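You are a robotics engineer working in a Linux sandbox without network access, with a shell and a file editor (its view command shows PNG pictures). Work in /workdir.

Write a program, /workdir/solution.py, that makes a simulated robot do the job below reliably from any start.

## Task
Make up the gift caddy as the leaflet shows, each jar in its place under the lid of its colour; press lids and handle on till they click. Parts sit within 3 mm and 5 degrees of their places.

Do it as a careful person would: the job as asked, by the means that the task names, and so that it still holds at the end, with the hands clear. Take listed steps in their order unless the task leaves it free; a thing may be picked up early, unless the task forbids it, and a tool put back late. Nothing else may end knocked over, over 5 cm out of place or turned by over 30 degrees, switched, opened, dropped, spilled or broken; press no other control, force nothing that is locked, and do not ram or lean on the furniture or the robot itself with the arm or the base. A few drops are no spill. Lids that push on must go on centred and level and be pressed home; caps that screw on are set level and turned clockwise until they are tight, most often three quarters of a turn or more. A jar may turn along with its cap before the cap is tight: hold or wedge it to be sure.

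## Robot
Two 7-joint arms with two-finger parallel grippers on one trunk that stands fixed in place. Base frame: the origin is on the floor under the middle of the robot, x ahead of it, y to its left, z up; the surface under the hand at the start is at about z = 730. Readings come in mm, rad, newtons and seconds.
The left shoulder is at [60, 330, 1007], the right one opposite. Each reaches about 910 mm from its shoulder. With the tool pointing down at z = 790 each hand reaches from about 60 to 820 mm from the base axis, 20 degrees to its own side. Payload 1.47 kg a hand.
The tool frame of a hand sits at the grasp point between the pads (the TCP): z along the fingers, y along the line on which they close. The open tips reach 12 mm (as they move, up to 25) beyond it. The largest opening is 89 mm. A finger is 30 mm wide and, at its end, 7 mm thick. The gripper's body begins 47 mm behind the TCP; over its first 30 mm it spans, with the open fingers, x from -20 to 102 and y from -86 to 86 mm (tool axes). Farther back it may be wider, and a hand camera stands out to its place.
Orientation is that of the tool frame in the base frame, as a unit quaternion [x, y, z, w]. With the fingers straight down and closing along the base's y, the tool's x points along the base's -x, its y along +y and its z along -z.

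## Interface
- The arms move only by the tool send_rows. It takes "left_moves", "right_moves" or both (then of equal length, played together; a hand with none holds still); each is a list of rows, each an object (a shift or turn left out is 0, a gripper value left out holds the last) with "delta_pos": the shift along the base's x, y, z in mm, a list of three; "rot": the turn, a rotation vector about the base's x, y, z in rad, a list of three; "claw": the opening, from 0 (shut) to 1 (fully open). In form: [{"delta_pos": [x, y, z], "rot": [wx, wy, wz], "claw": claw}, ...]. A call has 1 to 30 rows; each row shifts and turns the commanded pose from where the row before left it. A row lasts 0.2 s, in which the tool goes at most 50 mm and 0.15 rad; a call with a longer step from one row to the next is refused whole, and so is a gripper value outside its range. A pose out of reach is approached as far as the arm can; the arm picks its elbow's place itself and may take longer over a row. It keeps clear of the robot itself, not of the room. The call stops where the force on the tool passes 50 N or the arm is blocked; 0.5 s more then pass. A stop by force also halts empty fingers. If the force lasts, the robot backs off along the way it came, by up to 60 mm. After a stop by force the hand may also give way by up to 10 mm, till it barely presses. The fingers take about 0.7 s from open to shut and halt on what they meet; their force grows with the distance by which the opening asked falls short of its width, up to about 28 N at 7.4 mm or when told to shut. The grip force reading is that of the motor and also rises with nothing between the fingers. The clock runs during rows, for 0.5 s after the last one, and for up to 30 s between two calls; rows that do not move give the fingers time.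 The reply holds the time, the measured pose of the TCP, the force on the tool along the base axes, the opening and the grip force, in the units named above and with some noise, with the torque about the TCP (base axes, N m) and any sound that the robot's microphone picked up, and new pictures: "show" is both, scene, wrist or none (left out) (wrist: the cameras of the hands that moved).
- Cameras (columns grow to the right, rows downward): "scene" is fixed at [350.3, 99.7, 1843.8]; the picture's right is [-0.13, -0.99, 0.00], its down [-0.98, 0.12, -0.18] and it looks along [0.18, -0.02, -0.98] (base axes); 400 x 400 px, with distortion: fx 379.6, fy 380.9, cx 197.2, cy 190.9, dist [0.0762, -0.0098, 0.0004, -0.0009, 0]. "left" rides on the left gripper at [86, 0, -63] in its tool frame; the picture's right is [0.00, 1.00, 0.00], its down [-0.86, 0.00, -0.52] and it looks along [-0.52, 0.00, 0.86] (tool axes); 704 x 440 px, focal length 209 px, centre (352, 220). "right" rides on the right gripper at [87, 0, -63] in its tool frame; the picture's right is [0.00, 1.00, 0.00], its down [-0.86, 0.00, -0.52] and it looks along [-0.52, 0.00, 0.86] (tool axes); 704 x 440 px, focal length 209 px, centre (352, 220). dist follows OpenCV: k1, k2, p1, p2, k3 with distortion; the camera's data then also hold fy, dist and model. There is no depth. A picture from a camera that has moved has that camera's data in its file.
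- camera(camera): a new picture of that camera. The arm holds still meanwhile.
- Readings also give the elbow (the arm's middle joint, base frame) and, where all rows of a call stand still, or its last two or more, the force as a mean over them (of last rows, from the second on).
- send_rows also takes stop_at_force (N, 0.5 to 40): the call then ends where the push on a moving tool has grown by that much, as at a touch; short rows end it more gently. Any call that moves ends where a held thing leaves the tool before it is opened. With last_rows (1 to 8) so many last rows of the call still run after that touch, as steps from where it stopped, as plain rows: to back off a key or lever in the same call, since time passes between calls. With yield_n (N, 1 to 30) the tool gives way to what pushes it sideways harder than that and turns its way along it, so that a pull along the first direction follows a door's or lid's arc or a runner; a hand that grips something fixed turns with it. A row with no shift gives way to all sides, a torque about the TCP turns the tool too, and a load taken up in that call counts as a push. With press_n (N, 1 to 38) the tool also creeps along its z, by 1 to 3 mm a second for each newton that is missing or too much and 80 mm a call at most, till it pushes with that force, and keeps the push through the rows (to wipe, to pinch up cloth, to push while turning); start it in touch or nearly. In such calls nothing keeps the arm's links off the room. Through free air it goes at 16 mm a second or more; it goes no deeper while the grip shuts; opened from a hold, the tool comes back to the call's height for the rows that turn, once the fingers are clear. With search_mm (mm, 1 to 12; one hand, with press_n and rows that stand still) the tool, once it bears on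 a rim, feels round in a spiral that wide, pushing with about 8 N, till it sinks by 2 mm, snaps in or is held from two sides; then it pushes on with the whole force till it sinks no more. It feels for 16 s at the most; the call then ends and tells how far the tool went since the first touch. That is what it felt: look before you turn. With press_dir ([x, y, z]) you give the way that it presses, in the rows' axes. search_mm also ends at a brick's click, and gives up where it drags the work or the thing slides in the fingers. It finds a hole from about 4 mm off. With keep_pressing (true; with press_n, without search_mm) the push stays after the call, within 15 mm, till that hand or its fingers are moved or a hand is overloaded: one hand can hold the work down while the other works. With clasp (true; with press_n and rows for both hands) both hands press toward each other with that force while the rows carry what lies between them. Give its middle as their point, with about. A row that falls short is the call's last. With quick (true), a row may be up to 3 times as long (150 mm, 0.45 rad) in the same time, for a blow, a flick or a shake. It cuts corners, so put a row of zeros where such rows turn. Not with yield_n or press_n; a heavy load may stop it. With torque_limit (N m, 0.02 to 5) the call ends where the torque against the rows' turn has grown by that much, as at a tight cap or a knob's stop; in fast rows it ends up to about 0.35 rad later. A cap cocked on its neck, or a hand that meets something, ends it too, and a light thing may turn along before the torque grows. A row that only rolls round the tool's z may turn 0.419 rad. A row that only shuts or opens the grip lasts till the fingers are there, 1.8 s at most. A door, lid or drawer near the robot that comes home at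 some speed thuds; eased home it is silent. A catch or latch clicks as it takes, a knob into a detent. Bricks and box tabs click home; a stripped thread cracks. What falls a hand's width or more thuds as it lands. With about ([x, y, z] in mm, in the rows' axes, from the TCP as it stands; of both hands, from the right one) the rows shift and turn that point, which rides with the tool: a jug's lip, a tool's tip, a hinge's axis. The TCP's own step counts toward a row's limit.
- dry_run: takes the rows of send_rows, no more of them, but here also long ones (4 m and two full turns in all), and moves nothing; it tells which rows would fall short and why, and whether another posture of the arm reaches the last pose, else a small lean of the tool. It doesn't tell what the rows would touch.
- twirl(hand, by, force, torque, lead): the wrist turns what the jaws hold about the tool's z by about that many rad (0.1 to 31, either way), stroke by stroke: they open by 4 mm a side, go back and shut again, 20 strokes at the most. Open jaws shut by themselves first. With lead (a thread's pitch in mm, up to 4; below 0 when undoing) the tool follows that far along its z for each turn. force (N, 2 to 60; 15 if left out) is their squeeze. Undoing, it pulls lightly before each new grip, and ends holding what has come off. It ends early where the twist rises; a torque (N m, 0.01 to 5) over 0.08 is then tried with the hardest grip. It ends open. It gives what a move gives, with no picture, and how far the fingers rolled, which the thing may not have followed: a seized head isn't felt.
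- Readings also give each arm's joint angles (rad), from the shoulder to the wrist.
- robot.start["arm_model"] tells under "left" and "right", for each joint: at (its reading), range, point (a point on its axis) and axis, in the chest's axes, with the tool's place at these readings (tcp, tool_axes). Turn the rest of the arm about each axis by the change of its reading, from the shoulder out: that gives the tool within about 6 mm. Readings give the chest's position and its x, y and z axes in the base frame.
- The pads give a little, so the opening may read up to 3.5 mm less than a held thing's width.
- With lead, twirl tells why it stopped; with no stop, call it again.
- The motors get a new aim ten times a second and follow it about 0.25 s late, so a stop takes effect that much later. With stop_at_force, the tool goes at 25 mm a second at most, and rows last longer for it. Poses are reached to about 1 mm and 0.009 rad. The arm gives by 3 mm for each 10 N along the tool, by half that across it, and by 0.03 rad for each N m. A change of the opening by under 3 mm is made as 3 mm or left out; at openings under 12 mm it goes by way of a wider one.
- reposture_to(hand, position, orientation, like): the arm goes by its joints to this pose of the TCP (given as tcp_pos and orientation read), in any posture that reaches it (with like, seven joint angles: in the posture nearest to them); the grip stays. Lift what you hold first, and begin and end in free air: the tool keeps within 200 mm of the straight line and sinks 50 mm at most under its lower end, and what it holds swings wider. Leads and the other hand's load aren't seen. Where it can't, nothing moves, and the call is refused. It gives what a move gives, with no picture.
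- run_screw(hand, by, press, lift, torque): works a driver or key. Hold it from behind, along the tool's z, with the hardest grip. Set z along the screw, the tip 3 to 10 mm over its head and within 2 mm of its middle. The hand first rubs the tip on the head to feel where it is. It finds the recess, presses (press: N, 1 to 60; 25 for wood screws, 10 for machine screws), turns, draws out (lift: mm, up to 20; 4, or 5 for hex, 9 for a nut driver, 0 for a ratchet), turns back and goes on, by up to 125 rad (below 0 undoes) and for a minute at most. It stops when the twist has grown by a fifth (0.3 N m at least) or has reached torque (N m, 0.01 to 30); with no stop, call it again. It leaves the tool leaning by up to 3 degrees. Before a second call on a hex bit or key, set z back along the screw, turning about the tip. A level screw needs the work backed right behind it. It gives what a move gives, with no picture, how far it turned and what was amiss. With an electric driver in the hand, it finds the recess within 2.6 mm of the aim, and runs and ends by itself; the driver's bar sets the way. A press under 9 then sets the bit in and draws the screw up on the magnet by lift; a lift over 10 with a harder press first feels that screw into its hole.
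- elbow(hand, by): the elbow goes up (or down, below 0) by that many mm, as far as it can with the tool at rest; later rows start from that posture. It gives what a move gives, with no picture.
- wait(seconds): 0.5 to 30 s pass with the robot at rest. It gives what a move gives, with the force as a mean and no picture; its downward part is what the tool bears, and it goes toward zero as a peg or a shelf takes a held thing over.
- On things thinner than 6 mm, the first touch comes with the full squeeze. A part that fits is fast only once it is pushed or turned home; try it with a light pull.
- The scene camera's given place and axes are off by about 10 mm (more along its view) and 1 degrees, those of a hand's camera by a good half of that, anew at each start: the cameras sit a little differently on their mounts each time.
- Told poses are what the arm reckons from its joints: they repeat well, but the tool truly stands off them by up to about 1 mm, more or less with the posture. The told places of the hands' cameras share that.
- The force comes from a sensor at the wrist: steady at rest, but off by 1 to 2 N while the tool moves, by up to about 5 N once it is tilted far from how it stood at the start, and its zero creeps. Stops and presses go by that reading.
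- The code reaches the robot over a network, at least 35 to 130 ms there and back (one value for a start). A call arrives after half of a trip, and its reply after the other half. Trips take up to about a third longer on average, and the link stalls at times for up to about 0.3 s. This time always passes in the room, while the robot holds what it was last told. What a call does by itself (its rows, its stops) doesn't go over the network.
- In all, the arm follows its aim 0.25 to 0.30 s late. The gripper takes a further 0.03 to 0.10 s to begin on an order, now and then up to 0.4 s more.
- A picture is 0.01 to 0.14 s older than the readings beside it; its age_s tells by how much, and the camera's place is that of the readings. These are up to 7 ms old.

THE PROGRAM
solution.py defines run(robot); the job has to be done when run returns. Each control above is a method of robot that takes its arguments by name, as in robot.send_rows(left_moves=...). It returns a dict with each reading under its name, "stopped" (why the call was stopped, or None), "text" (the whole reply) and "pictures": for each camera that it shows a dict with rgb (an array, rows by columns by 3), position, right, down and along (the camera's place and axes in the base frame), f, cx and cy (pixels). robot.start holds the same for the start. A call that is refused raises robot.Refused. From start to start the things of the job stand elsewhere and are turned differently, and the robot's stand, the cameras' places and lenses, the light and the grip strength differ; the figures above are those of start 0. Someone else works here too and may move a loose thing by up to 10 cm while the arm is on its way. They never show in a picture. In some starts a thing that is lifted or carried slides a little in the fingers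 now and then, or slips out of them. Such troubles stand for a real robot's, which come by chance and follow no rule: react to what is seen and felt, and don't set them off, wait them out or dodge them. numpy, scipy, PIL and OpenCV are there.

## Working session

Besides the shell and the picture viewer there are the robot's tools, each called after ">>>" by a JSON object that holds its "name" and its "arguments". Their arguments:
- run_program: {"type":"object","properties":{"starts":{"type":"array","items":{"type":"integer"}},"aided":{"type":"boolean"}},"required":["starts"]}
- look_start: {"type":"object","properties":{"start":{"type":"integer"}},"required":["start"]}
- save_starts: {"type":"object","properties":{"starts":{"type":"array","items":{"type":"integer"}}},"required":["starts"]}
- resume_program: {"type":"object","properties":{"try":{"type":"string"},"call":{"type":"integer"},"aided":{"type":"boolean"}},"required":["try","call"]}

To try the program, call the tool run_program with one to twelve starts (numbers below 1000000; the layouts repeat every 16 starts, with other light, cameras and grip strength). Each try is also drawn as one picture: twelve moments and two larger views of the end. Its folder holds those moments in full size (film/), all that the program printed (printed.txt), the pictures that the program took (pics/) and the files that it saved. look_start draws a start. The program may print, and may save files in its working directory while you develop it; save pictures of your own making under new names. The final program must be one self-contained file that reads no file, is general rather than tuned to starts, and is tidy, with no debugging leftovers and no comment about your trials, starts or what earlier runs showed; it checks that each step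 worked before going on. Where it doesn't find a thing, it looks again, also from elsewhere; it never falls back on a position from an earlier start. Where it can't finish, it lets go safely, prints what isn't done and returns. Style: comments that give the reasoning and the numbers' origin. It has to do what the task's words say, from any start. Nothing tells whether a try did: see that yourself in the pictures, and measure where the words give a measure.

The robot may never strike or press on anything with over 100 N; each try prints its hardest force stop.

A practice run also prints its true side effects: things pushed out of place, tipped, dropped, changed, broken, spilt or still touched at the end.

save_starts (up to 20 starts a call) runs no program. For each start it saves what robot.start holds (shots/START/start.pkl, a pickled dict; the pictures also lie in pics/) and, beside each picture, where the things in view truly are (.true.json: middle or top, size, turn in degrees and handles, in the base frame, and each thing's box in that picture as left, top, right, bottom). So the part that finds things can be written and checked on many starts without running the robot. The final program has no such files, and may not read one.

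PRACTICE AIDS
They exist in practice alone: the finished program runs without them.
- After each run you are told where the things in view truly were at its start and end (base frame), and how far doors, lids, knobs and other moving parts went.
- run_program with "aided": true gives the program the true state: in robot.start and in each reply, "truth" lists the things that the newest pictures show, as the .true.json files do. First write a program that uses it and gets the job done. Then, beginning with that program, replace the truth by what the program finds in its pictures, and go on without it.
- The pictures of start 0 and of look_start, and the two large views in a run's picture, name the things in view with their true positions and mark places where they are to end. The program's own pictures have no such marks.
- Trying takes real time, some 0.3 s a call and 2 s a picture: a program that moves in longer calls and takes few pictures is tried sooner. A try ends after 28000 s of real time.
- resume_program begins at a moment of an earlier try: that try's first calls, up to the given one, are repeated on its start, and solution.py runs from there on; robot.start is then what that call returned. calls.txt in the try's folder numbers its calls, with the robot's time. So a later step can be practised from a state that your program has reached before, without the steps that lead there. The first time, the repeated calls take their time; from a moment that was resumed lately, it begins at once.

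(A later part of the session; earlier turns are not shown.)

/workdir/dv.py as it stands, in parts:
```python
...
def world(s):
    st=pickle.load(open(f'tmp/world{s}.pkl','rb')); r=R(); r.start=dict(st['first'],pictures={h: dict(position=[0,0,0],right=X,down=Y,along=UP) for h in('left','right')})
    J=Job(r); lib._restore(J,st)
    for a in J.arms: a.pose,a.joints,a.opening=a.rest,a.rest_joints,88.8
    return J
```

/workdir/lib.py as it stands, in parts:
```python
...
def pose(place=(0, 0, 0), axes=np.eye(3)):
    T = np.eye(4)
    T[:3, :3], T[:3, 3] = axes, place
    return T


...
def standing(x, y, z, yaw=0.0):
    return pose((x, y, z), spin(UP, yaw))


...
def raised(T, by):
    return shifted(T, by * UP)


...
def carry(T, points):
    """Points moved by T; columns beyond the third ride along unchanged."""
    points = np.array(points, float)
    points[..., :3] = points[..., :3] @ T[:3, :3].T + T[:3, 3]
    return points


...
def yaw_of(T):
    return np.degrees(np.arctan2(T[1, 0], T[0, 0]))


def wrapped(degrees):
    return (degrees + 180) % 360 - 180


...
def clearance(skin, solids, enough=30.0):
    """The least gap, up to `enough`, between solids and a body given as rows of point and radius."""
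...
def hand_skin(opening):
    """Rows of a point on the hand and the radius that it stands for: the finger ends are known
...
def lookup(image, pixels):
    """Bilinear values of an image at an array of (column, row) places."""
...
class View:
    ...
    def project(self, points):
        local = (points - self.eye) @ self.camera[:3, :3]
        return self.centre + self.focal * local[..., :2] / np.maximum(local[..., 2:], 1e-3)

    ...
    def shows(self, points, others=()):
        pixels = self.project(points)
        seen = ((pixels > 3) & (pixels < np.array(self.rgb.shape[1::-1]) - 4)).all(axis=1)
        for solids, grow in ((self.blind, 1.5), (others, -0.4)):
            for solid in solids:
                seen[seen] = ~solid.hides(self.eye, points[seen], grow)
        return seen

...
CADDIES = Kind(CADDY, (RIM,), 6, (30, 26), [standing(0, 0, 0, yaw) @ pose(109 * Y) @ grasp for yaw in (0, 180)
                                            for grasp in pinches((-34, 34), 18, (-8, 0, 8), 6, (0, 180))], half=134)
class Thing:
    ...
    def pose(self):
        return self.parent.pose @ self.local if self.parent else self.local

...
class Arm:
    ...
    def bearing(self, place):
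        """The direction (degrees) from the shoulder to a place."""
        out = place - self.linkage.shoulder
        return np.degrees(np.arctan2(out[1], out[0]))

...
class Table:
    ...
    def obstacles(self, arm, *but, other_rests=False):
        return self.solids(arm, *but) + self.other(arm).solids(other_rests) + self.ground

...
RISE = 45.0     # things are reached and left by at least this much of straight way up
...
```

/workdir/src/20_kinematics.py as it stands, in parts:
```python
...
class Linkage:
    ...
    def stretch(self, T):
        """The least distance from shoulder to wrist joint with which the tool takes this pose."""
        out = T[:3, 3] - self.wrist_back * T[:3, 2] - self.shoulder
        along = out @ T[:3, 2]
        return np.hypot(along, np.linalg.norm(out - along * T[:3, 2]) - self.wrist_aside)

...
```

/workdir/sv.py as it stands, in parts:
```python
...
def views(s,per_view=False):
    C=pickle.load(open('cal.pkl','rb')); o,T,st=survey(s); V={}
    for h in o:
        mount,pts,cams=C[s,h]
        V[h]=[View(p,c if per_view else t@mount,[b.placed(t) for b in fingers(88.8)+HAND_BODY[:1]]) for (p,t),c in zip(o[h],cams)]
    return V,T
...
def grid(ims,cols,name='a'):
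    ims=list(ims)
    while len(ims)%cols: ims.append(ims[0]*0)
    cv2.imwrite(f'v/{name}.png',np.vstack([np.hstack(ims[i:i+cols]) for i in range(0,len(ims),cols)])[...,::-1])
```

```bash
cd /workdir && cat build.py dev_log.py dv.py ed.py sv.py logs.py; ls runs tmp | head -120
```

```text
"""build.py [dev] [resume=RUN:PART] [extra.py ...] | final"""
import glob,sys,base64,zlib,pickle,ast
s=''.join(open(f).read() for f in sorted(glob.glob('src/*.py')))
open('lib.py','w').write(s+open('dev_log.py').read())
args=sys.argv[1:]
if 'final' in args:
    lines=s.split('\n'); kill=set()
    for node in ast.walk(ast.parse(s)):
        if isinstance(node,ast.Expr) and isinstance(node.value,ast.Call) and getattr(node.value.func,'id','')=='dbg':
            kill|=set(range(node.lineno-1,node.end_lineno))
    s='\n'.join(l for i,l in enumerate(lines) if i not in kill); assert 'dbg' not in s; compile(s,'s','exec')
    open('solution.py','w').write(s)
elif args:
    s+=open('dev_log.py').read()
    for a in args:
        if a.startswith('resume='):
            run,k=a[7:].split(':'); d=sorted(glob.glob(f'runs/{run}*'))[-1]; b=open(f'{d}/state_{int(k):02d}.pkl','rb').read()
            s+=f"RESUME = {base64.b64encode(zlib.compress(b))!r}\n"; print(d,'call',pickle.loads(b)['n'])
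        elif a.endswith('.py'): s+=open(a).read()
    open('solution.py','w').write(s)


# ---- DEV ONLY: log every call
import pickle as _pk, time as _tm
_S = dict(t=0, truth=[], n=0, f=None)
def dbg(*a, truth=None, loud=False):
    s = ' '.join(str(x) for x in a)
    if truth and _S['truth']:
        thing, T = truth; key = thing.name.split()[-1].replace('jar', 'cracker')
        c = [t for t in _S['truth'] if key in t['name'] and (not thing.colour or thing.colour in t['name'])]
        h = dict(caddy=23, divider=20, cracker=35, lid=7, card=34, handle=72)[key]
        mid = carry(T, (-4 * (key == 'caddy'), 0, h))
        if c:
            t = min(c, key=lambda t: np.linalg.norm(mid - t['centre'])); s += f"  ERR {mid - t['centre']}"
    if _S['f'] is None: _S['f'] = open('dbg.txt', 'w')
    print(f"{_S['n']:3d} {_S['t']:5.0f} {s}", file=_S['f'], flush=True)
    if loud or s.startswith(('TROUBLE', 'find')): print(f"{_S['n']} t{_S['t']:.0f} {s[:150]}")
class _Logged:
    def __init__(s, robot):
        s._r = robot; s.Refused = robot.Refused; s.start = robot.start; s._f = open('log.pkl', 'wb'); s._put('start', {}, robot.start)
    def _put(s, name, kw, r):
        if isinstance(r, dict) and r.get('pictures'):
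            r = dict(r, pictures={k: dict(v, rgb=cv2.imencode('.png', v['rgb'])[1]) for k, v in r['pictures'].items()})
        _pk.dump((name, kw, r), s._f); s._f.flush()
    def __getattr__(s, name):
        f = getattr(s._r, name)
        def call(**kw):
            _S['n'] += 1
            try: r = f(**kw)
            except s.Refused as e:
                s._put(name, kw, 'REFUSED ' + str(e)); dbg('   REFUSED', name, str(e)[:200], loud=True); raise
            s._put(name, kw, r); _S['t'] = r.get('t', _S['t'])
            if r.get('pictures') and r.get('truth'): _S['truth'] = r['truth']
            if r.get('stopped') and 'changed by' not in r['stopped']: dbg('   [stop]', r['stopped'][:150], loud=True)
            if r.get('heard'): dbg('   [heard]', r['heard'], loud=r['heard'] != 'snap')
            return r
        return call
RESUME = None
def _state(job):
    own = {id(x): i for i, x in enumerate(job.arms + [job.caddy] + job.parts)}
    return dict(n=_S['n'], mounts=[a.mount for a in job.arms], idle=[a.idle_force for a in job.arms],
                things=[(own.get(id(t.parent)), t.local) for t in [job.caddy] + job.parts],
                fixtures=[(s.T, s.half, s.is_round) for s in job.fixtures + job.ground[1:]], room=(job.ground[0].corner, job.ground[0].room.clip(0, 60).round().astype(np.uint8)),
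                start={k: v for k, v in job.arms[0].robot.start.items() if k in ('arm_model', 'chest position', 'chest axes')})
def _restore(job, st):
    own = job.arms + [job.caddy] + job.parts
    for a, m, f in zip(job.arms, st['mounts'], st['idle']): a.mount, a.idle_force = m, f
    for t, (p, l) in zip(own[2:], st['things']): t.parent, t.local = None if p is None else own[p], l
    S = [Solid(*x) for x in st['fixtures']]; c = Clutter.__new__(Clutter); c.corner, c.room = st['room'][0], st['room'][1].astype(np.float32)
    job.fixtures, job.ground = S[:-2], [c, S[-1]]; job.add_wall(S[-2])
_look = Table.look
def _tagged(job, arm):
    v = _look(job, arm); v.n, v.side = _S['n'], arm.side; return v
Table.look = _tagged
_refit = Table.refit
def _recorded(job, thing, views, spans, frame=None, **k):
    plain = lambda S: [(s.T, s.half, s.is_round) for s in S]
    with open(_S.get('fits', 'fits.pkl'), 'ab') as f:
        _pk.dump(dict(name=thing.name, T=thing.pose, frame=frame, spans=spans, held=thing.parent in job.arms, placed=thing.parent is job.caddy, others=plain(job.solids(thing) + job.riders(thing)),
                      views=[(v.n, v.side, v.camera, plain(v.blind)) for v in views if hasattr(v, 'n')], truth=_S['truth']), f)
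    return _refit(job, thing, views, spans, frame, **k)
Table.refit = _recorded
_install = Job.install
def _saving(job, part):
    if RESUME and part.parent is job.caddy: return
    if 'fits' not in _S: _pk.dump(_state(job), open(f'state_{job.parts.index(part):02d}.pkl', 'wb'))
    _install(job, part)
Job.install = _saving
_run = run
def run(robot):
    np.set_printoptions(precision=1, suppress=True, linewidth=170, sign=' ')
    t = _tm.process_time()
    robot = _Logged(robot)
    if RESUME:
        import base64, zlib
        st = _pk.loads(zlib.decompress(base64.b64decode(RESUME))); _S['n'] = st['n']
        robot.start = dict(robot.start, **st['start'])
        robot.start['pictures'] = {h: dict(position=[0, 0, 0], right=X, down=Y, along=UP) for h in ('left', 'right')}
        Job.survey = lambda job: _restore(job, st)
    _run(robot)
    dbg('cpu', round(_tm.process_time() - t), loud=True)
import logs,pickle,glob,numpy as np,lib
from sv import *
np.set_printoptions(precision=1,suppress=True,linewidth=190)
lib.dbg=lambda *a,**k: print('   dbg',*a)
class R:
    Refused=Exception
def job_at(run,part,call=None):
    d=sorted(glob.glob(f'runs/{run}*'))[-1]; L=logs.load(d); st=pickle.load(open(f'{d}/state_{part:02d}.pkl','rb'))
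    r=R(); r.start=dict(L[0][2],**st['start']); off=0
    if L[0][2]['t']>1:
        r.start['pictures']={h: dict(position=[0,0,0],right=X,down=Y,along=UP) for h in('left','right')}
        off=min(pickle.load(open(f,'rb'))['n'] for f in glob.glob(d+'/state_*'))
    J=Job(r); lib._restore(J,st); L=[None]*off+L
    for a in J.arms: a.read(L[call or st['n']][2])
    return J,L
def view_at(J,L,i):
    r=L[i][2]
    for a in J.arms: a.read(r)
    a=[a for a in J.arms if a.side in r['pictures']][0]
    return a.view(r['pictures'][a.side],a.pose,J.other(a).hand())
def rows(L,i,side='left'):
    p=np.array(L[i-1][2][side+'_tcp_pos']); print('from',p)
    for row in L[i][1][side+'_moves']:
        p=p+row.get('delta_pos',0); print(p,np.degrees(row.get('rot',0)))
    r=L[i][2]; print('->',r[side+'_tcp_pos'],r[side+'_force'],r[side+'_joint angles'],r[side+'_elbow'],r['stopped'])
KINDS=dict(jar=JARS,lid=LIDS,card=CARDS,handle=HANDLES,caddy=CADDIES)
def fits(run,key):
    d=sorted(glob.glob(f'runs/{run}*'))[-1]; L=logs.load(d); f=open(d+'/fits.pkl','rb'); out=[]
    off=0 if L[0][2]['t']<1 else min(pickle.load(open(g,'rb'))['n'] for g in glob.glob(d+'/state_*'))
    while True:
        try: r=pickle.load(f)
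        except EOFError: break
        if not r['name'].endswith(key): continue
        r['views']=[View(L[n-off][2]['pictures'][side],cam,[Solid(*b) for b in blind]) for n,side,cam,blind in r['views'] if not r.update(n=n)]
        r['others']=[Solid(*b) for b in r['others']]; r['run']=run
        k=key.replace('jar','cracker'); h=dict(caddy=23,divider=20,cracker=35,lid=7,card=34,handle=72)[k]; r['mid']=np.array([-4*(k=='caddy'),0,h])
        c=[t for t in r['truth'] if k in t['name'] and (key not in('jar','lid') or r['name'].split()[0] in t['name'])]
        r['true']=min(c,key=lambda t:np.linalg.norm(carry(r['T'],r['mid'])-t['centre'])) if c else None
        out.append(r)
    return out
def redo(r,shape,spans=None):
    frame=r['T'] if r['frame'] is None else r['frame']; local=inverse(frame)@r['T']
    T,s=fit(shape.moved(local),frame,r['views'],spans or r['spans'],r['others']); T=T@local
    return T,s,(carry(T,r['mid'])-r['true']['centre'] if r['true'] else np.full(3,np.nan))
def world(s):
    st=pickle.load(open(f'tmp/world{s}.pkl','rb')); r=R(); r.start=dict(st['first'],pictures={h: dict(position=[0,0,0],right=X,down=Y,along=UP) for h in('left','right')})
    J=Job(r); lib._restore(J,st)
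    for a in J.arms: a.pose,a.joints,a.opening=a.rest,a.rest_joints,88.8
    return J
def sub(f,a,b,n=1):
    import glob
    f=glob.glob(f'src/{f}*')[0]; s=open(f).read()
    assert s.count(a)>=1,('missing',f,a[:60]); assert n!=1 or s.count(a)==1,('many',f,a[:60])
    open(f,'w').write(s.replace(a,b))
import logs,pickle,glob,numpy as np
from lib import *
RUNS={s:(f'010_start{s}' if s<3 else f'011_start{s}') for s in range(15)}
def tool_of(r,h): return pose(r[h+'_tcp_pos'],Rotation.from_quat(r[h+'_orientation']).as_matrix())
def cam_of(p): return pose(p['position'],Rotation.from_matrix(np.array([p['right'],p['down'],p['along']]).T).as_matrix())
def survey(s):
    L=logs.load(RUNS[s]); out={'left':[],'right':[]}; T={}
    for n,kw,r in L:
        for t in r.get('truth') or []: T[t['name']+(str(int(t['centre'][0])) if 'short' in t['name'] else '')]=t
        if n=='camera':
            h=kw['camera']
            if h!='scene': out[h].append((r['pictures'][h],tool_of(last,h)))
        else: last=r
    return out,T,L[0][2]
def views(s,per_view=False):
    C=pickle.load(open('cal.pkl','rb')); o,T,st=survey(s); V={}
    for h in o:
        mount,pts,cams=C[s,h]
        V[h]=[View(p,c if per_view else t@mount,[b.placed(t) for b in fingers(88.8)+HAND_BODY[:1]]) for (p,t),c in zip(o[h],cams)]
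    return V,T
def strength(view,edges,T,solids):
    p,w=view.outline(edges,T); ok=view.shows(p,solids)
    if not ok.any(): return np.zeros(0)
    p,w=p[ok],w[ok]; px=view.project(p); a=unit(view.project(p+w)-px); n=a[:,::-1]*(1,-1)
    c1,c2=lookup(view.smooth,px+.5*n),lookup(view.smooth,px-.5*n); g=np.linalg.norm(c1-c2,axis=1)/(np.linalg.norm(c1+c2,axis=1)/2+60)
    return g/(g+.05)
def true_pose(t):
    n=t['name']; c=np.array(t['centre']); yaw=t['yaw']
    if 'caddy' in n:
        T=standing(c[0],c[1],730,yaw+90); return shifted(T,4*T[:3,0])
    return standing(c[0],c[1],t['foot_top_z'][0],yaw)
def snap(run,name,k=0,opening=60):
    C=pickle.load(open('cal.pkl','rb')); p=pickle.load(open(sorted(glob.glob(f'runs/{run}*/snap*_{name}.pkl'))[k],'rb'))
    t=pose(p['tcp'],Rotation.from_quat(p['quat']).as_matrix()); v=View(p,t@C[0,p['hand']][0],[b.placed(t) for b in fingers(opening)+HAND_BODY[:1]]); v.tool=t
    return v
def draw(v,items,sc=4,pad=25,size=None,others=(),gain=.75,dots=True):
    P=np.vstack([v.project(v.outline(sh.edges,T)[0]) for sh,T in items]); lo=np.clip(P.min(0)-pad,0,None).astype(int); hi=np.minimum(P.max(0)+pad,(704,440)).astype(int)
    if (hi-lo).min()<5: return np.zeros((size or 100,size or 100,3),np.uint8)
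    if size: sc=size/(hi-lo).max()
    im=cv2.resize((255*(v.rgb[lo[1]:hi[1],lo[0]:hi[0]]/255.)**gain).astype(np.uint8),None,fx=sc,fy=sc,interpolation=cv2.INTER_CUBIC)
    for sh,T in items if dots else []:
        p=v.outline(sh.edges,T)[0]; ok=v.shows(p,sh.at(T)+list(others))
        for q in (v.project(p[ok])-lo+.5)*sc-.5: cv2.circle(im,tuple((q*16).astype(int)),14,(0,255,255),-1,cv2.LINE_AA,4)
    if size: im=cv2.copyMakeBorder(im[:size,:size],0,max(0,size-im.shape[0]),0,max(0,size-im.shape[1]),0)
    return im
def grid(ims,cols,name='a'):
    ims=list(ims)
    while len(ims)%cols: ims.append(ims[0]*0)
    cv2.imwrite(f'v/{name}.png',np.vstack([np.hstack(ims[i:i+cols]) for i in range(0,len(ims),cols)])[...,::-1])
import pickle,cv2,glob,numpy as np
def load(run):
    d=sorted(glob.glob(f'runs/{run}*'))[-1] if '/' not in run else run
    f=open(d+'/log.pkl','rb'); out=[]
    while True:
        try: n,kw,r=pickle.load(f)
        except (EOFError,pickle.UnpicklingError): break
        if isinstance(r,dict) and r.get('pictures'):
            for v in r['pictures'].values(): v['rgb']=cv2.imdecode(v['rgb'],1)
        out.append((n,kw,r))
    return out
class Refused(Exception): pass
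class End(BaseException): pass
class Replay:
    Refused=Refused
    def __init__(s,run,strict=True):
        s.log=load(run); s.start=s.log[0][2]; s.i=0; s.strict=strict
    def __getattr__(s,name):
        def call(**kw):
            s.i+=1
            if s.i>=len(s.log): raise End('log ended')
            n,k,r=s.log[s.i]
            if n!=name: raise End(f'call {s.i}: log has {n}, program called {name}')
            if isinstance(r,str): raise Refused(r)
            return r
        return call
runs:
002_start4
003_start0
004_start0
005_start0
006_start0
007_start0
008_start0
009_start0
010_start0
010_start1
010_start2
011_start10
011_start11
011_start12
011_start13
011_start14
011_start3
011_start4
011_start5
011_start6
011_start7
011_start8
011_start9
012_start0
013_start0
013_start1
013_start3
014_start3
015_start3
016_start0
016_start1
016_start2
016_start4
016_start5
016_start6
016_start7
016_start8

tmp:
log.pkl
world0.pkl
world1.pkl
world10.pkl
world11.pkl
world12.pkl
world13.pkl
world14.pkl
world2.pkl
world3.pkl
world4.pkl
world5.pkl
world6.pkl
world7.pkl
world8.pkl
world9.pkl
```

View /workdir/start0/pics/000_scene.png

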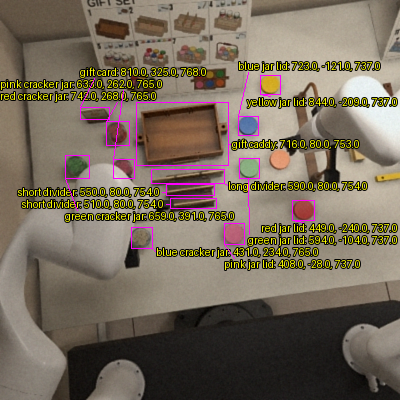

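```bash
cd /workdir && ls runs/016_start1 runs/016_start1/film | head -40; cat runs/016_start1/dbg.txt | tail -150 | cut -c1-170; cat t_plan.py
```

```text
runs/016_start1:
calls.txt
dbg.txt
film
film.png
fits.pkl
log.pkl
pics
printed.txt
solution.py
state_00.pkl
state_01.pkl
state_02.pkl
state_03.pkl
state_04.pkl
state_05.pkl
state_06.pkl
state_07.pkl
state_08.pkl
state_09.pkl
state_10.pkl
state_11.pkl
state_12.pkl
state_13.pkl
state_14.pkl
state_15.pkl
state_16.pkl

runs/016_start1/film:
00_0s.png
01_25s.png
02_54s.png
03_99s.png
04_125s.png
05_158s.png
06_198s.png
07_245s.png
08_306s.png
09_420s.png
10_520s.png
 86   187   level [-0.4  0.2 32.6] [ 0.5 -0.3 -0.5] False
 87   190   lowered [-0.3  0.3  0.2] [-1.1  0.6  4. ] False
 91   195   fit caddy: 0.63 [-1.5 -0.3  0. ] [ 0.   0.  -0.4]  ERR [-0.5 -0.4  0. ]
 91   195   fit second short divider: 0.52 [-2.7 -0.   0.9] [-0.1 -0.4  0. ]  ERR [-4.4 -0.1  0.9]
 91   195 red jar: left cost 14.1 tilt 46 x -11 yaw 0 -> -15
 97   205   fit red jar: 0.64 [ 1.4  0.4  0. ] [ 0.  0.  0.]  ERR [ 0.3  0.1  0. ]
 99   209   gripped 54.0 [-1.1 -0.   0.7] [ 0.2 -0.1  2.3]
101   214   fit caddy: 0.82 [ 0.7  0.5  0. ] [ 0.  0. -0.]  ERR [ 0.2 -0.   0. ]
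101   214   fit red jar: 0.61 [ 0.1 -0.  -0.7] [-0.3 -1.1  0. ]  ERR [ 0.6 -0.1  0.3]
103   220   lowered [ 0.2 -0.2  0.8] [ 0.2  0.4  0.9] True
105   222 yellow jar: left cost 12.0 tilt 30 x -5 yaw 0 -> -60
108   227   fit yellow jar: 0.48 [ 0.1  0.6  0. ] [ 0.  0.  0.]  ERR [-0.2  0.2  0. ]
110   234   gripped 53.5 [ 0.3  0.   0.4] [-0.1  0.   0.5]
112   239   fit caddy: 0.85 [ 0.2  0.1  0. ] [ 0.   0.   0.1]  ERR [ 0.4  0.1  0. ]
112   239   fit yellow jar: 0.64 [ 0.1  0.   0.6] [-0.8 -0.4  0. ]  ERR [-0.  -0.8 -0.8]
114   244   lowered [ 0.3 -0.5 -0.1] [-1.5  0.4  3.3] False
116   247 green jar: right cost 10.2 tilt 30 x -5 yaw 45 -> 30
121   256   fit green jar: 0.46 [ 0.5  1.2  0. ] [ 0.  0.  0.]  ERR [-0.3  0.6  0. ]
123   261   gripped 52.8 [-0.3  0.   0.4] [-0.6 -0.3 -0.1]
125   265   fit caddy: 0.90 [-0.6  0.1  0. ] [ 0.   0.   0.3]  ERR [-0.1  0.3  0. ]
125   265   fit green jar: 0.59 [ 0.3 -0.  -1.1] [ 1.2 -2.1 -0. ]  ERR [ 0.9  1.1  0.8]
127   271   lowered [ 0.6  0.5  1.9] [-0.8 -0.4  2.9] False
129   273 pink jar: left cost 5.5 tilt 0 x 0 yaw -15 -> -15
134   282   fit pink jar: 0.44 [ 0.4  0.3  0. ] [ 0.  0.  0.]  ERR [-0.  -0.6  0. ]
136   286   gripped 52.8 [-0.4  0.   0.9] [-0.2  0.2 -0.1]
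138   291   fit caddy: 0.71 [ 0.7 -0.2  0. ] [ 0.   0.  -0.2]  ERR [ 0.6 -0.   0. ]
138   291   fit pink jar: 0.51 [ 0.3 -0.   0.2] [ 0.3  1.1 -0. ]  ERR [ 0.1  0.  -0.6]
140   296   lowered [ 0.5 -0.4  0.3] [ 0.4  0.   2.4] False
142   298 blue jar: left cost 7.5 tilt 8 x -1 yaw 0 -> -60
145   303   fit blue jar: 0.51 [ 0.5  0.5  0. ] [ 0.  0.  0.]  ERR [ 0.5  0.6  0. ]
147   308   gripped 54.0 [-0.5 -0.   0.7] [ 0.   0.2  0.1]
149   313   fit caddy: 0.81 [-0.7 -0.3  0. ] [ 0.  0.  0.]  ERR [-0.2 -0.2  0. ]
149   313   fit blue jar: 0.31 [ 0.6  0.   0.3] [-0.5 -0.3 -0. ]  ERR [ 0.4 -0.8  0.1]
151   318   lowered [ 0.8  0.   0.2] [-0.6  0.7  2. ] False
153   321 orange jar: left cost 8.4 tilt 8 x -1 yaw 0 -> -45
156   326   fit orange jar: 0.48 [ 0.4  0.6  0. ] [ 0.  0.  0.]  ERR [-0.2 -0.3  0. ]
158   330   gripped 53.2 [-0.7  0.   0.7] [-0.2  0.6 -0.2]
160   336   fit caddy: 0.86 [-0.1 -0.2  0. ] [ 0.   0.  -0.1]  ERR [-0.3 -0.3  0. ]
160   336   fit orange jar: 0.44 [ 0.5  0.   0.2] [ 0.7  0.7 -0. ]  ERR [ 0.1 -0.7  0. ]
162   341   lowered [ 0.2  0.1  0.3] [-0.2  0.3  3.8] False
164   343 red lid: left cost 8.1 tilt 22 x -2 yaw -45 -> -15
169   350   fit red lid: 0.87 [-0.2  0.   0. ] [ 0.  0.  0.]  ERR [-0.2 -0.2  0. ]
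171   354   gripped 58.0 [-0.5 -0.   0.2] [-0.4 -0.2  0.3]
173   360   fit caddy: 0.81 [ 0.3  0.2  0. ] [ 0.  0. -0.]  ERR [ 0.  -0.1  0. ]
173   360   fit red lid: 0.69 [ 0.6  0.  -0.5] [-0.  -0.1  0. ]  ERR [ 0.7  0.1  0.6]
173   360   fit red jar: 0.61 [-0.8  0.6  0. ] [ 0.  0. -0.]  ERR [-0.3 -0.3  0. ]
175   366   lowered [ 0.3 -0.6  2.1] [-0.3  0.8  0.8] True
176   366    press [ 0.4  0.3  3.9] [-0.3  0.3 -0.2] 
177   367    press [ 0.7  0.9  6.8] [-0.5  0.3 -0.3] 
178   368    press [-0.5  1.3  9.8] [ 0.   0.2 -0.4] 
179   369    press [-1.5  1.1 13.5] [ 0.4  0.1 -0.5] 
180   370    press [  0.    0.6  15.8] [ 0.3  0.  -0.5] 
181   370    press [-0.7  0.6 19.3] [ 0.6  0.1 -0.7] 
182   371    press [  0.7   0.1  20.4] [ 0.2  0.  -2.3] 
183   372    press [  1.7   0.2  20.7] [-0.7  0.3 -6. ] 
184   373    [heard] snap
184   373    press [ 1.4 -0.3 20.3] [ -0.8   0.3 -11.1] snap
187   377 yellow lid: left cost 12.0 tilt 38 x -8 yaw -75 -> -60
191   384   fit yellow lid: 0.75 [-0.1 -0.5  0. ] [ 0.  0.  0.]  ERR [-0.2 -0.6  0. ]
193   388   gripped 58.0 [ 0.   0.   0.9] [-0.1 -0.2  0. ]
195   395   fit caddy: 0.68 [-0.2 -0.7  0. ] [ 0.  0.  0.]  ERR [-0.3 -0.8  0. ]
195   395   fit yellow lid: 0.85 [ 1.   0.  -0.8] [ 0.1  0.  -0. ]  ERR [-0.3 -0.7  0.2]
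195   395   fit yellow jar: 0.47 [ 0.3  1.2  0. ] [ 0.  0.  0.]  ERR [-0.3 -0.7  0. ]
197   400   lowered [ 0.1 -0.5  2.7] [-0.1  0.3  0.9] True
198   401    press [ 0.2  0.2  4.4] [-0.2  0.4 -0.2] 
199   402    press [ 0.4  0.2  7. ] [-0.3  0.5 -0.2] 
200   403    press [-1.3  0.5 10.2] [-0.1  0.3 -0.2] 
201   404    press [-1.3  1.3 13.9] [ 0.2  0.2 -0.3] 
202   405    press [  0.2   0.1  16.4] [ 0.3  0.2 -0.4] 
203   406    press [ 0.4 -0.5 19.4] [ 0.3  0.1 -0.4] 
204   406    [heard] snap
204   406    press [  0.5   0.5  21.5] [ 0.2  0.4 -1.6] snap
207   410 green lid: right cost 9.4 tilt 30 x -5 yaw 45 -> 30
211   420   fit green lid: 0.85 [-0.6  0.   0. ] [ 0.  0.  0.]  ERR [-0.9 -0.2  0. ]
213   424   gripped 57.5 [-0.5  0.   0.3] [ 0.3  0.3  0.1]
215   429   fit caddy: 0.78 [-0.6  1.1  0. ] [ 0.   0.   0.2]  ERR [-0.7  0.4  0. ]
215   429   fit green lid: 0.82 [-2.7  0.   1.2] [-0.1  0.2  0. ]  ERR [-2.5 -0.3 -2.7]
215   429   fit green jar: 0.56 [-1.4 -0.7  0. ] [ 0.  0.  0.]  ERR [ 0.4  0.7  0. ]
217   435   lowered [ 0.  -0.4  1.7] [-0.5 -0.2  0.7] True
218   436    press [-0.1  0.3  3.2] [-0.1  0.7 -0.4] 
219   436    press [-0.4 -0.4  4.7] [-0.1 -0.7 -2.2] 
220   437    press [-1.  -0.9  8.1] [ 0.4 -0.1 -2.3] 
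221   438    press [-1.2 -1.3 10.9] [-0.6 -0.4 -2.7] 
222   439    press [-1.4 -1.7 13.7] [-0.5 -0.2 -2.8] 
223   440    [heard] snap
223   440    press [-1.8 -2.  16.1] [-0.5 -0.4 -3.6] snap
226   444 pink lid: left cost 5.4 tilt 0 x 0 yaw -30 -> -15
230   452   fit pink lid: 0.67 [ 0.2  0.   0. ] [ 0.  0.  0.]  ERR [-0.3 -0.4  0. ]
232   456   gripped 57.2 [-0.1  0.   0.5] [ 0.4  0.1  0. ]
234   461   fit caddy: 0.82 [ 1.1 -0.7  0. ] [ 0.   0.  -0.2]  ERR [ 0.2 -0.4  0. ]
234   461   fit pink lid: 0.81 [ 0.8  0.  -1.4] [ 0.1  0.3 -0. ]  ERR [ 1.  -0.4  1.2]
234   461   fit pink jar: 0.65 [ 0.8  0.3  0. ] [ 0.  0.  0.]  ERR [-0.1 -0.2  0. ]
236   466   lowered [ 0.5  0.1  3. ] [ 0.3  0.3  1.3] True
237   467    press [-0.1  0.4  4.6] [ 0.   0.  -0.1] 
238   468    press [ 0.9 -0.1  7.9] [-0.2  0.2 -0.2] 
239   469    press [  0.3   0.9  11.3] [ 0.1  0.2 -0.4] 
240   470    [heard] snap
240   470    press [ 1.5 -0.3 14.1] [-0.3 -0.2 -1.5] snap
243   473 blue lid: left cost 8.9 tilt 15 x -1 yaw -45 -> -45
247   482   fit blue lid: 0.85 [-0.1 -0.2  0. ] [ 0.  0.  0.]  ERR [-0.1 -0.3  0. ]
249   486   gripped 58.0 [ 0.3  0.   0.8] [ 0.3 -0.3  0.5]
251   490   fit caddy: 0.77 [-0.3  0.   0. ] [ 0.  0.  0.]  ERR [-0.1 -0.4  0. ]
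251   490   fit blue lid: 0.67 [ 0.7  0.  -1. ] [-0.3 -0.3 -0. ]  ERR [ 0.3 -0.8  0.9]
251   490   fit blue jar: 0.68 [-0.6  0.9  0. ] [ 0.  0.  0.]  ERR [-0.4 -0.1  0. ]
253   496   lowered [-0.3  0.3  2.7] [ 0.4  0.4  0.2] True
254   497    press [ 0.   0.1  4. ] [ 0.3 -0.1 -0.2] 
255   498    press [-0.5  0.2  7.7] [ 0.4  0.  -0.3] 
256   498    press [  0.    0.6  10.7] [ 0.4 -0.2 -0.4] 
257   499    press [ 0.9 -0.3 14.1] [ 0.2 -0.2 -0.5] 
258   500    [heard] snap
258   500    press [  0.4   0.   16.8] [ 0.1  0.  -1.6] snap
261   504   lowered [-0.1  0.1 -0.1] [ 0.3  0.2  1.7] False
263   506 orange lid: left cost 8.0 tilt 8 x -0 yaw -45 -> -45
267   513   fit orange lid: 0.87 [-0. -0.  0.] [ 0.  0.  0.]
269   517   gripped 57.5 [ 0.3 -0.   0.4] [ 0.  -0.1 -0.1]
271   521   fit caddy: 0.58 [ 0.2 -0.1  0. ] [ 0.   0.  -0.1]  ERR [ 0.1 -0.5  0. ]
271   521   fit orange lid: 0.79 [ 1.3  0.  -1.8] [-0.5 -0.5  0. ]
271   521   fit orange jar: 0.71 [ 0.2 -0.6  0. ] [ 0.  0. -0.]  ERR [-0.1 -0.7  0. ]
273   527   lowered [ 0.1 -0.3  3.6] [ 0.9 -0.7  1.4] True
274   528    press [ 1.7 -0.9  5.2] [ 0.   0.  -0.2] 
275   528    press [ 0.8 -0.7  8.2] [ 0.2 -0.1 -0.3] 
276   529    press [ 0.4 -0.2 11.4] [ 0.3 -0.1 -0.5] 
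277   530    [heard] snap
277   530    press [ 1.7 -1.3 13.6] [ 0.4 -0.1 -1.7] snap
280   534 card: left cost 14.6 tilt 13 x 28 yaw -89 -> -100
283   540   fit card: 0.72 [ 0.4  1.1  0. ] [ 0.   0.  -0.6]  ERR [ 0.1  0.4  0. ]
285   544   gripped 4.0 [-1.  -0.   0.6] [-2.9 -0.5  1.2]
292   556   fit caddy: 0.66 [-0.   0.2  0. ] [ 0.   0.   0.1]  ERR [ 0.1 -0.3  0. ]
292   556   fit card: 0.67 [-0.2 -0.   3.1] [-1.1  0.2 -0. ]  ERR [ 0.2  0.2 -0.8]
294   566   entered True [ 2.6  1.7  5.8] [-0.3  0.   0.3]
295   567   flush [-1.1  1.8  6.5] [-0.4 -2.7 -1.1] False
296   573   level [-1.8  1.8  2.3] [-2.1 -2.7  0.6] False
297   574   lowered [ 0.7  1.7 -1.8] [ 0.5 -0.9  0.4] False
301   579   fit caddy: 0.57 [ 0.1  0.7  0. ] [ 0.   0.  -0.3]  ERR [ 0.4 -0.7  0. ]
301   579   fit card: 0.70 [-0.3  0.  -0.1] [-0.4  0.1 -0. ]  ERR [ 0.   0.5 -0.1]
301   579 handle: right cost 13.6 tilt 55 x -42 yaw 0 -> 80
307   592   fit handle: 0.63 [-2.7  0.1  0. ] [ 0.   0.   0.1]
309   596   gripped 16.0 [-0.2 -0.  -0.3] [ 0.1 -0.4 -0.1]
315   610   fit caddy: 0.74 [-0.2 -0.   0. ] [ 0.  0.  0.]  ERR [ 0.2 -0.6  0. ]
315   610   fit handle: 0.78 [-0.6  0.   1. ] [ 0.1 -0.  -0. ]
315   610   fit handle: 0.80 [ 0.1  0.1  0. ] [ 0.  0. -0.]
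317   615   lowered [ 0.2  0.5  2.3] [-1.4 -0.8  3.3] False
319   617    press [-0.4  0.7  6.8] [-0.1 -0.2 -0.1] 
320   618    press [  0.    0.4  10.1] [-0.2 -0.4 -0.2] 
321   618    press [-1.1  0.1 13.9] [ 0.  -0.4 -0.3] 
322   619    press [-0.8 -0.7 16.8] [ 0.2 -0.6 -0.6] 
323   620    [heard] snap
323   620    press [-1.4 -1.6 19. ] [-0.3 -0.3 -1.6] snap
324   622 handle press True [-0.4 -0.3  0.8]
329   632 cpu 45
import sys,time,lib,os
from sv import *
np.set_printoptions(precision=1,suppress=True,linewidth=200)
LOG=[]
lib.dbg=lambda *a,**k: LOG.append(' '.join(map(str,a)))
class R: pass
def world(s):
    o,T,st=survey(s); r=R(); r.start=st; J=Job(r); C=pickle.load(open('cal.pkl','rb'))
    for a in J.arms: a.pose=a.rest; a.joints=a.rest_joints; a.opening=88.8
    V,T=views(s); V=V['left']+V['right']; plan=Plan(V,(270,-620),(1010,720)); miss=J.identify(plan)
    J.fixtures+=LEAFLET.at(find_leaflet(np.vstack([C[s,h][1] for h in('left','right')]),V,J.caddy.pose[:3,3])); J.add_wall(find_wall(plan))
    J.ground=[Clutter(plan,J.solids()),box((200,1200),(-1500,1500),(690,730))]
    return J,T,miss
if __name__=='__main__':
  for s in map(int,sys.argv[1:]):
    t=time.time(); J,T,miss=world(s); print('== start',s,miss,round(time.time()-t))
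    if s==2: J.caddy.put(J.caddy.pose@standing(0,0,0,180))
    out=[]
    def short(): w_=LOG[-1].split(': ')[1].split(); return f"{w_[0][0]}{w_[2]}/{w_[4]}/{w_[8]}>{w_[10]}"
    for p in J.parts:
        LOG.clear(); t=time.time(); c=J.choose(p,p.pose,J.seat_of(p)); nm=f"{p.name[:2]}{p.name.split()[-1][0]} "
        if c:
            if float(short()[1:].split('/')[0])>12 or time.time()-t>3: out.append(nm+short()+f" {time.time()-t:.0f}s")
        else:
            r='**NONE**'
            if p.kind.is_round:
              for k,spot in enumerate(J.free_spots(p)[:30:3]):
                if J.choose(p,spot,J.seat_of(p)):
                    b=short()
                    if J.choose(p,p.pose,spot): r=f"via{k} {spot[:2,3]} {short()} {b}"; break
            out.append(nm+f"{p.pose[:2,3].round()} {r} {time.time()-t:.0f}s")
        p.put(J.seat_of(p),J.caddy)
    print(' | '.join(out))
```

```bash
cd /workdir && python build.py && cat > t_tmp.py <<'E'
from dv import *
for s in range(15):
    J=world(s); c=J.caddy.pose; lf=J.fixtures[-2].T
    print(s,c[:2,3],round(yaw_of(c)),'rack',J.dividers[1].pose[:2,3],round(yaw_of(J.dividers[1].pose)),'card',J.card.pose[:2,3],round(yaw_of(J.card.pose)),'handle',J.handle.pose[:2,3],round(yaw_of(J.handle.pose)),'leaf',lf[:3,3])
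J=world(2); c=J.caddy
print([ (t.name,t.pose[:2,3].round()) for t in J.jars+J.lids])
arm=J.arms[0]; ob=J.obstacles(arm,c,other_rests=True)
def info(T):
    return f"st {arm.linkage.stretch(T):.0f}/{arm.linkage.stretch(raised(T,RISE)):.0f} tw {wrapped(yaw_of(T)-arm.bearing(T[:3,3])):4.0f} gap {clearance(carry(T,hand_skin(30)),ob):.0f}"
for g in CADDIES.grasps:
    T=c.pose@g
    print(g[:3,3],round(yaw_of(g)),f"{np.degrees(np.arcsin(g[0,2])):.0f}",'|',info(T),'|',*[info(standing(*(c.pose[:2,3]+(-15,0)),730,y)@g)+' |' for y in(-16,0)])
E
python t_tmp.py
```

```text
0 [720.6  79.8] 0 rack [550.3  80.2] -90 card [810.1 325.9] -91 handle [ 660.2 -290.7] 0 leaf [967.9  68.7 937. ]
1 [735.7  98. ] -10 rack [549.6  80. ] -90 card [808.5 325.6] -90 handle [ 660.1 -289.8] 0 leaf [976.6 174.  936.4]
2 [724.2  65.4] 167 rack [550.1  29. ] -90 card [810.2 274.9] -90 handle [ 659.5 -340.1] 0 leaf [982.5  10.1 936.4]
3 [717.1  94.8] -1 rack [550.1  79.6] -90 card [810.3 324.6] -90 handle [ 659.  -290.9] 0 leaf [955.6  48.8 936.4]
4 [724.   27.2] 0 rack [550.1  29.5] -90 card [809.1 275.3] -91 handle [ 659.8 -340.6] 0 leaf [992.3  30.7 936.7]
5 [720.3  76.4] 1 rack [550.   80.2] -90 card [810.2 325.9] -91 handle [ 659.6 -290.1] 0 leaf [983.8 167.  936.7]
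6 [739.4  72.7] -11 rack [549.9  79.9] -90 card [809.9 326.1] -90 handle [ 659.6 -290.2] 0 leaf [987.   31.1 937. ]
7 [703.2  83.6] -5 rack [549.6  80.6] -90 card [808.4 325.5] -93 handle [ 660.2 -288.7] 0 leaf [981.6  83.8 937.4]
8 [739.1  98.3] -2 rack [550.5  79.8] -90 card [809.9 324.2] -90 handle [ 659.6 -291.2] 0 leaf [988.3  99.3 938.3]
9 [740.5 178.8] -7 rack [549.7 179.9] -90 card [809.5 425.2] -90 handle [ 659.8 -189.9] 0 leaf [976.1 241.7 937.5]
10 [720.1  80.3] 0 rack [549.9  80.1] -90 card [808.4 326.4] -90 handle [ 659.7 -290.8] 0 leaf [943.3  47.6 937.7]
11 [727.8 122. ] 10 rack [549.2 130.7] -90 card [807.6 375.4] -89 handle [ 660.1 -239.3] 0 leaf [963.9 194.3 936.8]
12 [738.2  84.3] -6 rack [550.5  80.1] -90 card [808.4 326.1] -90 handle [ 659.6 -290.1] 0 leaf [991.8  94.9 937.4]
13 [743.8 154.1] -7 rack [550.8 129.5] -90 card [810.5 376.4] -90 handle [ 660.1 -240.8] 0 leaf [991.6 138.9 937.7]
14 [736.4 121.2] -15 rack [549.7  80.1] -90 card [809.5 325.5] -91 handle [ 659.8 -289.9] 0 leaf [986.9 133.6 936.4]
[('red jar', array([443., 280.])), ('yellow jar', array([681., 278.])), ('green jar', array([388., 385.])), ('pink jar', array([384., 113.])), ('blue jar', array([567., 216.])), ('orange jar', array([567., 387.])), ('red lid', array([ 619., -411.])), ('yellow lid', array([ 347., -104.])), ('green lid', array([ 724., -397.])), ('pink lid', array([ 840., -275.])), ('blue lid', array([ 800., -165.])), ('orange lid', array([ 677., -238.]))]
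[-33.  109.   44.7] 0 -8 | st 663/664 tw -163 gap 18 | st 624/627 tw   -3 gap 18 | st 594/597 tw   14 gap 18 |
[-35.  109.   44.7] 180 8 | st 731/734 tw   16 gap 18 | st 553/555 tw  177 gap 14 | st 525/527 tw -166 gap 14 |
[-34.  109.   42.9] 0 0 | st 696/698 tw -164 gap 18 | st 588/590 tw   -3 gap 18 | st 558/561 tw   14 gap 17 |
[-34.  109.   42.9] 180 0 | st 696/698 tw   16 gap 18 | st 588/590 tw  177 gap 18 | st 558/561 tw -166 gap 17 |
[-35.  109.   44.7] 0 8 | st 731/734 tw -164 gap 18 | st 553/555 tw   -3 gap 15 | st 525/527 tw   14 gap 18 |
[-33.  109.   44.7] 180 -8 | st 663/664 tw   17 gap 18 | st 624/627 tw  177 gap 18 | st 594/597 tw -166 gap 18 |
[ 35.  109.   44.7] 0 -8 | st 598/600 tw -162 gap 18 | st 692/695 tw   -3 gap 5 | st 660/663 tw   13 gap 18 |
[ 33.  109.   44.7] 180 8 | st 666/669 tw   18 gap 18 | st 621/623 tw  177 gap 18 | st 591/593 tw -167 gap 18 |
[ 34.  109.   42.9] 0 0 | st 631/634 tw -162 gap 18 | st 656/658 tw   -3 gap 18 | st 625/627 tw   13 gap 18 |
[ 34.  109.   42.9] 180 0 | st 631/634 tw   18 gap 18 | st 656/658 tw  177 gap 18 | st 625/627 tw -167 gap 18 |
[ 33.  109.   44.7] 0 8 | st 666/669 tw -162 gap 18 | st 621/623 tw   -3 gap 18 | st 591/593 tw   13 gap 18 |
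[ 35.  109.   44.7] 180 -8 | st 598/600 tw   18 gap 18 | st 692/695 tw  177 gap 18 | st 660/663 tw -167 gap 18 |
[  33.  -109.    44.7] 180 8 | st 633/636 tw    0 gap 18 | st 644/646 tw -166 gap 18 | st 672/674 tw -151 gap 18 |
[  35.  -109.    44.7] 0 -8 | st 562/564 tw -180 gap 15 | st 713/716 tw   14 gap 18 | st 734/737 tw   29 gap 18 |
[  34.  -109.    42.9] 180 0 | st 596/599 tw    0 gap 18 | st 678/680 tw -166 gap 18 | st 703/705 tw -151 gap 18 |
[  34.  -109.    42.9] 0 -0 | st 596/599 tw -180 gap 18 | st 678/680 tw   14 gap 18 | st 703/705 tw   29 gap 18 |
[  35.  -109.    44.7] 180 -8 | st 562/564 tw    0 gap 18 | st 713/716 tw -166 gap 18 | st 734/737 tw -151 gap 18 |
[  33.  -109.    44.7] 0 8 | st 633/636 tw -180 gap 18 | st 644/646 tw   14 gap 18 | st 672/674 tw   29 gap 18 |
[ -35.  -109.    44.7] 180 8 | st 701/704 tw    0 gap -2 | st 579/581 tw -164 gap 18 | st 614/616 tw -149 gap 18 |
[ -33.  -109.    44.7] 0 -8 | st 630/631 tw -180 gap 18 | st 647/650 tw   16 gap 18 | st 675/678 tw   31 gap 18 |
[ -34.  -109.    42.9] 180 0 | st 664/667 tw    0 gap 12 | st 612/615 tw -164 gap 18 | st 644/646 tw -149 gap 18 |
[ -34.  -109.    42.9] 0 -0 | st 664/667 tw -180 gap 17 | st 612/615 tw   16 gap 18 | st 644/646 tw   31 gap 18 |
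[ -33.  -109.    44.7] 180 -8 | st 630/631 tw    0 gap 18 | st 647/650 tw -164 gap 18 | st 675/678 tw -149 gap 18 |
[ -35.  -109.    44.7] 0 8 | st 701/704 tw -180 gap 17 | st 579/581 tw   16 gap 18 | st 614/616 tw   31 gap 18 |
```

```bash
cd /workdir && grep -n -A14 "TROUBLE\|find again" runs/016_start5/dbg.txt | cut -c1-150 | head -70; cat runs/016_start5/printed.txt | head -20; tail -5 runs/016_start5/calls.txt | cut -c1-200
```

```text
46:103   224 TROUBLE the red jar doesn't go into its cell
47-106   230   fit caddy: 0.84 [ 0.1  0.7  0. ] [ 0.  0. -0.]  ERR [-0.4  0.9 -0. ]
48-106   230   fit red jar: 0.64 [-0.4  0.   0.4] [ 1.6  1.6  0. ]  ERR [-2.   2.1  2.5]
49-108   236   lowered [-0.5  0.2  4.1] [-0.3  0.2  1.5] True
50:108   236 TROUBLE the red jar doesn't go into its cell
51-111   240   fit caddy: 0.81 [-0.2  0.   0. ] [ 0.  0.  0.]  ERR [-0.5  1.  -0. ]
52-111   240   fit red jar: 0.59 [-1.1  0.   0.3] [ 0.3  0.3 -0. ]  ERR [-2.1  2.   0.8]
53-113   246   lowered [ 0.6 -0.5  3.4] [ 0.2 -0.1  0.9] True
54-115   248 yellow jar: left cost 9.9 tilt 22 x -2 yaw 30 -> -45
55-120   256   fit yellow jar: 0.03 [ 6.6 -4.   0. ] [ 0.  0.  0.]  ERR [ 61.   39.1   0. ]
56:120   256 find again yellow jar
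57-125   263   candidate [ 629.3  298.3  730. ] 0.6 False
58-125   263   candidate [ 669.6  378.3  730. ] 0.48 False
59-125   263   candidate [ 791.2  334.3  730. ] 0.23 False
60-125   263   candidate [ 863.2  333.   730. ] 0.2 False
61-125   263   candidate [ 816.5  381.9  730. ] 0.15 False
62-125   263   candidate [ 626.8  327.2  730. ] 0.15 False
63:125   263 TROUBLE can't find the yellow jar
64-125   263 yellow jar: left cost 9.9 tilt 22 x -2 yaw 30 -> -45
65-128   268   fit yellow jar: 0.06 [ 5.5 -4.4  0. ] [ 0.  0.  0.]  ERR [ 59.9  38.8   0. ]
66:128   268 find again yellow jar
67-133   275   candidate [ 629.5  298.4  730. ] 0.61 False
68-133   275   candidate [ 669.6  378.5  730. ] 0.5 False
69-133   275   candidate [ 791.6  332.5  730. ] 0.25 False
70-133   275   candidate [ 859.6  333.4  730. ] 0.17 False
71-133   275   candidate [ 627.5  326.3  730. ] 0.15 False
72-133   275   candidate [ 816.5  382.   730. ] 0.14 False
73:133   275 TROUBLE can't find the yellow jar
74-133   275 yellow jar: left cost 9.9 tilt 22 x -2 yaw 30 -> -45
75-136   280   fit yellow jar: 0.04 [ 6.5 -4.2  0. ] [ 0.  0.  0.]  ERR [ 60.9  39.    0. ]
76:136   280 find again yellow jar
77-141   287   candidate [ 629.1  298.2  730. ] 0.59 False
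78-141   287   candidate [ 669.3  378.2  730. ] 0.5 True
79:141   287 TROUBLE the yellow jar has been moved
80-141   287 yellow jar: left cost 9.5 tilt 22 x -2 yaw 0 -> -45
81-144   293   fit yellow jar: 0.36 [-0.2 -0.   0. ] [ 0.  0.  0.]  ERR [-0.9  0.2  0. ]
82-146   297   gripped 53.6 [-0.3  0.   0.9] [ 0.3  0.   0. ]
83-148   302   fit caddy: 0.84 [ 0.5 -0.8  0. ] [ 0.   0.  -0.1]  ERR [-0.   0.2 -0. ]
84-148   302   fit yellow jar: 0.63 [ 0.7  0.  -0.2] [ 0.  0. -0.]  ERR [ 0.5  0.4  0.8]
85-150   307   lowered [ 1.1 -0.1  0.8] [-0.4 -0.2  3.3] False
86-152   310 green jar: left cost 12.2 tilt 30 x -5 yaw -60 -> -60
87-155   315   fit green jar: 0.49 [ 0.  -0.4  0. ] [ 0.  0.  0.]  ERR [-0.1 -0.2  0. ]
88-157   320   gripped 53.6 [-0.1 -0.   0.3] [-0.3  0.   0.3]
89-159   326   fit caddy: 0.83 [-0.   0.1  0. ] [ 0.   0.  -0.1]  ERR [-0.   0.3 -0. ]
90-159   326   fit green jar: 0.54 [ 0.6  0.  -0.8] [-0.1 -0.1  0. ]  ERR [-0.2 -0.3  0.3]
91-161   331   lowered [ 0.   0.   0.9] [-1.3  0.8  3. ] False
92-163   334 pink jar: left cost 5.2 tilt 0 x 0 yaw 0 -> -15
93-168   341   fit pink jar: 0.51 [ 0.7  0.6  0. ] [ 0.  0.  0.]  ERR [ 0.7  0.6  0. ]
--
146:248   493 TROUBLE the green lid caught on the jar's rim
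147-251   498   fit caddy: 0.87 [ 0.2 -0.1  0. ] [ 0.  0.  0.]  ERR [-0.4 -0.1 -0. ]
148-251   498   fit green lid: 0.81 [ 0.4  0.  -0.2] [-0.6  0.6 -0. ]  ERR [-1.4 -0.9 -1.8]
149-251   498   fit green jar: 0.72 [ 0.1  0.2  0. ] [ 0.  0.  0.]  ERR [ 0.3  0.1 -0. ]
150-253   503   lowered [-0.4  0.   6.6] [-0.1  0.  -0.4] True
151:253   503 TROUBLE the green lid caught on the jar's rim
152-256   508   fit caddy: 0.85 [-0.1 -0.1  0. ] [ 0.  0. -0.]  ERR [-0.5 -0.2 -0. ]
153-256   508   fit green lid: 0.84 [ 0.3  0.   0.1] [-1.  1. -0.]  ERR [-1.7 -1.6 -2.2]
154-256   508   fit green jar: 0.73 [ 0. -0.  0.] [ 0.  0.  0.]  ERR [ 0.2 -0.1 -0. ]
155-258   513   lowered [-0.3  0.4  6.1] [-0.2  0.3 -0.3] True
156:258   513 TROUBLE the green lid caught on the jar's rim
157-261   517   fit caddy: 0.86 [-0.   0.2  0. ] [ 0.  0.  0.]  ERR [-0.5  0.  -0. ]
158-261   517   fit green lid: 0.87 [ 0.7 -0.  -0.5] [-0.6  0.6  0. ]  ERR [-0.9 -1.3 -1.3]
159-261   517   fit green jar: 0.70 [ 0. -0.  0.] [ 0.  0. -0.]  ERR [ 0.3  0.1 -0. ]
160-263   523   lowered [-0.  -0.7  1.4] [-0.6 -0.4  1.2] True
161-264   524    press [-0.1 -0.2  3.3] [-0.3 -0.3 -0.3] 
162-265   525    press [-1.  -0.6  6.4] [ 0.1  0.1 -0.9] 
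163-266   525    press [-0.9 -0.3  9.1] [-0.3 -0.4 -1.3] 
164-267   526    press [-2.3 -0.8 12.7] [ 0.3 -0.2 -1.3] 
165-268   527    press [-1.2 -0.9 15.3] [-0.1  0.  -1.4] 
166-269   528    [heard] snap
103 t224 TROUBLE the red jar doesn't go into its cell
108 t236 TROUBLE the red jar doesn't go into its cell
120 t256 find again yellow jar
125 t263 TROUBLE can't find the yellow jar
128 t268 find again yellow jar
133 t275 TROUBLE can't find the yellow jar
136 t280 find again yellow jar
141 t287 TROUBLE the yellow jar has been moved
248 t493 TROUBLE the green lid caught on the jar's rim
253 t503 TROUBLE the green lid caught on the jar's rim
258 t513 TROUBLE the green lid caught on the jar's rim
377 t730 cpu 52
373 720.3 s send_rows
374 721.7 s send_rows
375 722.7 s send_rows
376 726.6 s reposture_to
377 730.2 s reposture_to
```

```bash
cd /workdir && cat > t_tmp.py <<'E'
from dv import *
ims=[]
for s in range(15):
    J=world(s); lf=J.fixtures[-2].T; V,T=views(s); V=V['left']+V['right']
    # rectify the leaflet from the best view
    us,vs=np.meshgrid(np.linspace(-213,213,330),np.linspace(60,-240,232))
    P=carry(lf,np.dstack([us,np.full_like(us,-6),vs]))
    v=max(V,key=lambda v: v.shows(P[::20,::20].reshape(-1,3)).mean()**4/np.linalg.norm(v.eye-lf[:3,3]))
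    ims.append(np.clip(lookup(v.rgb.astype(np.float32),v.project(P))*1.15,0,255).astype(np.uint8))
grid(ims,5)
E
python t_tmp.py
```

```text
(no output)
```

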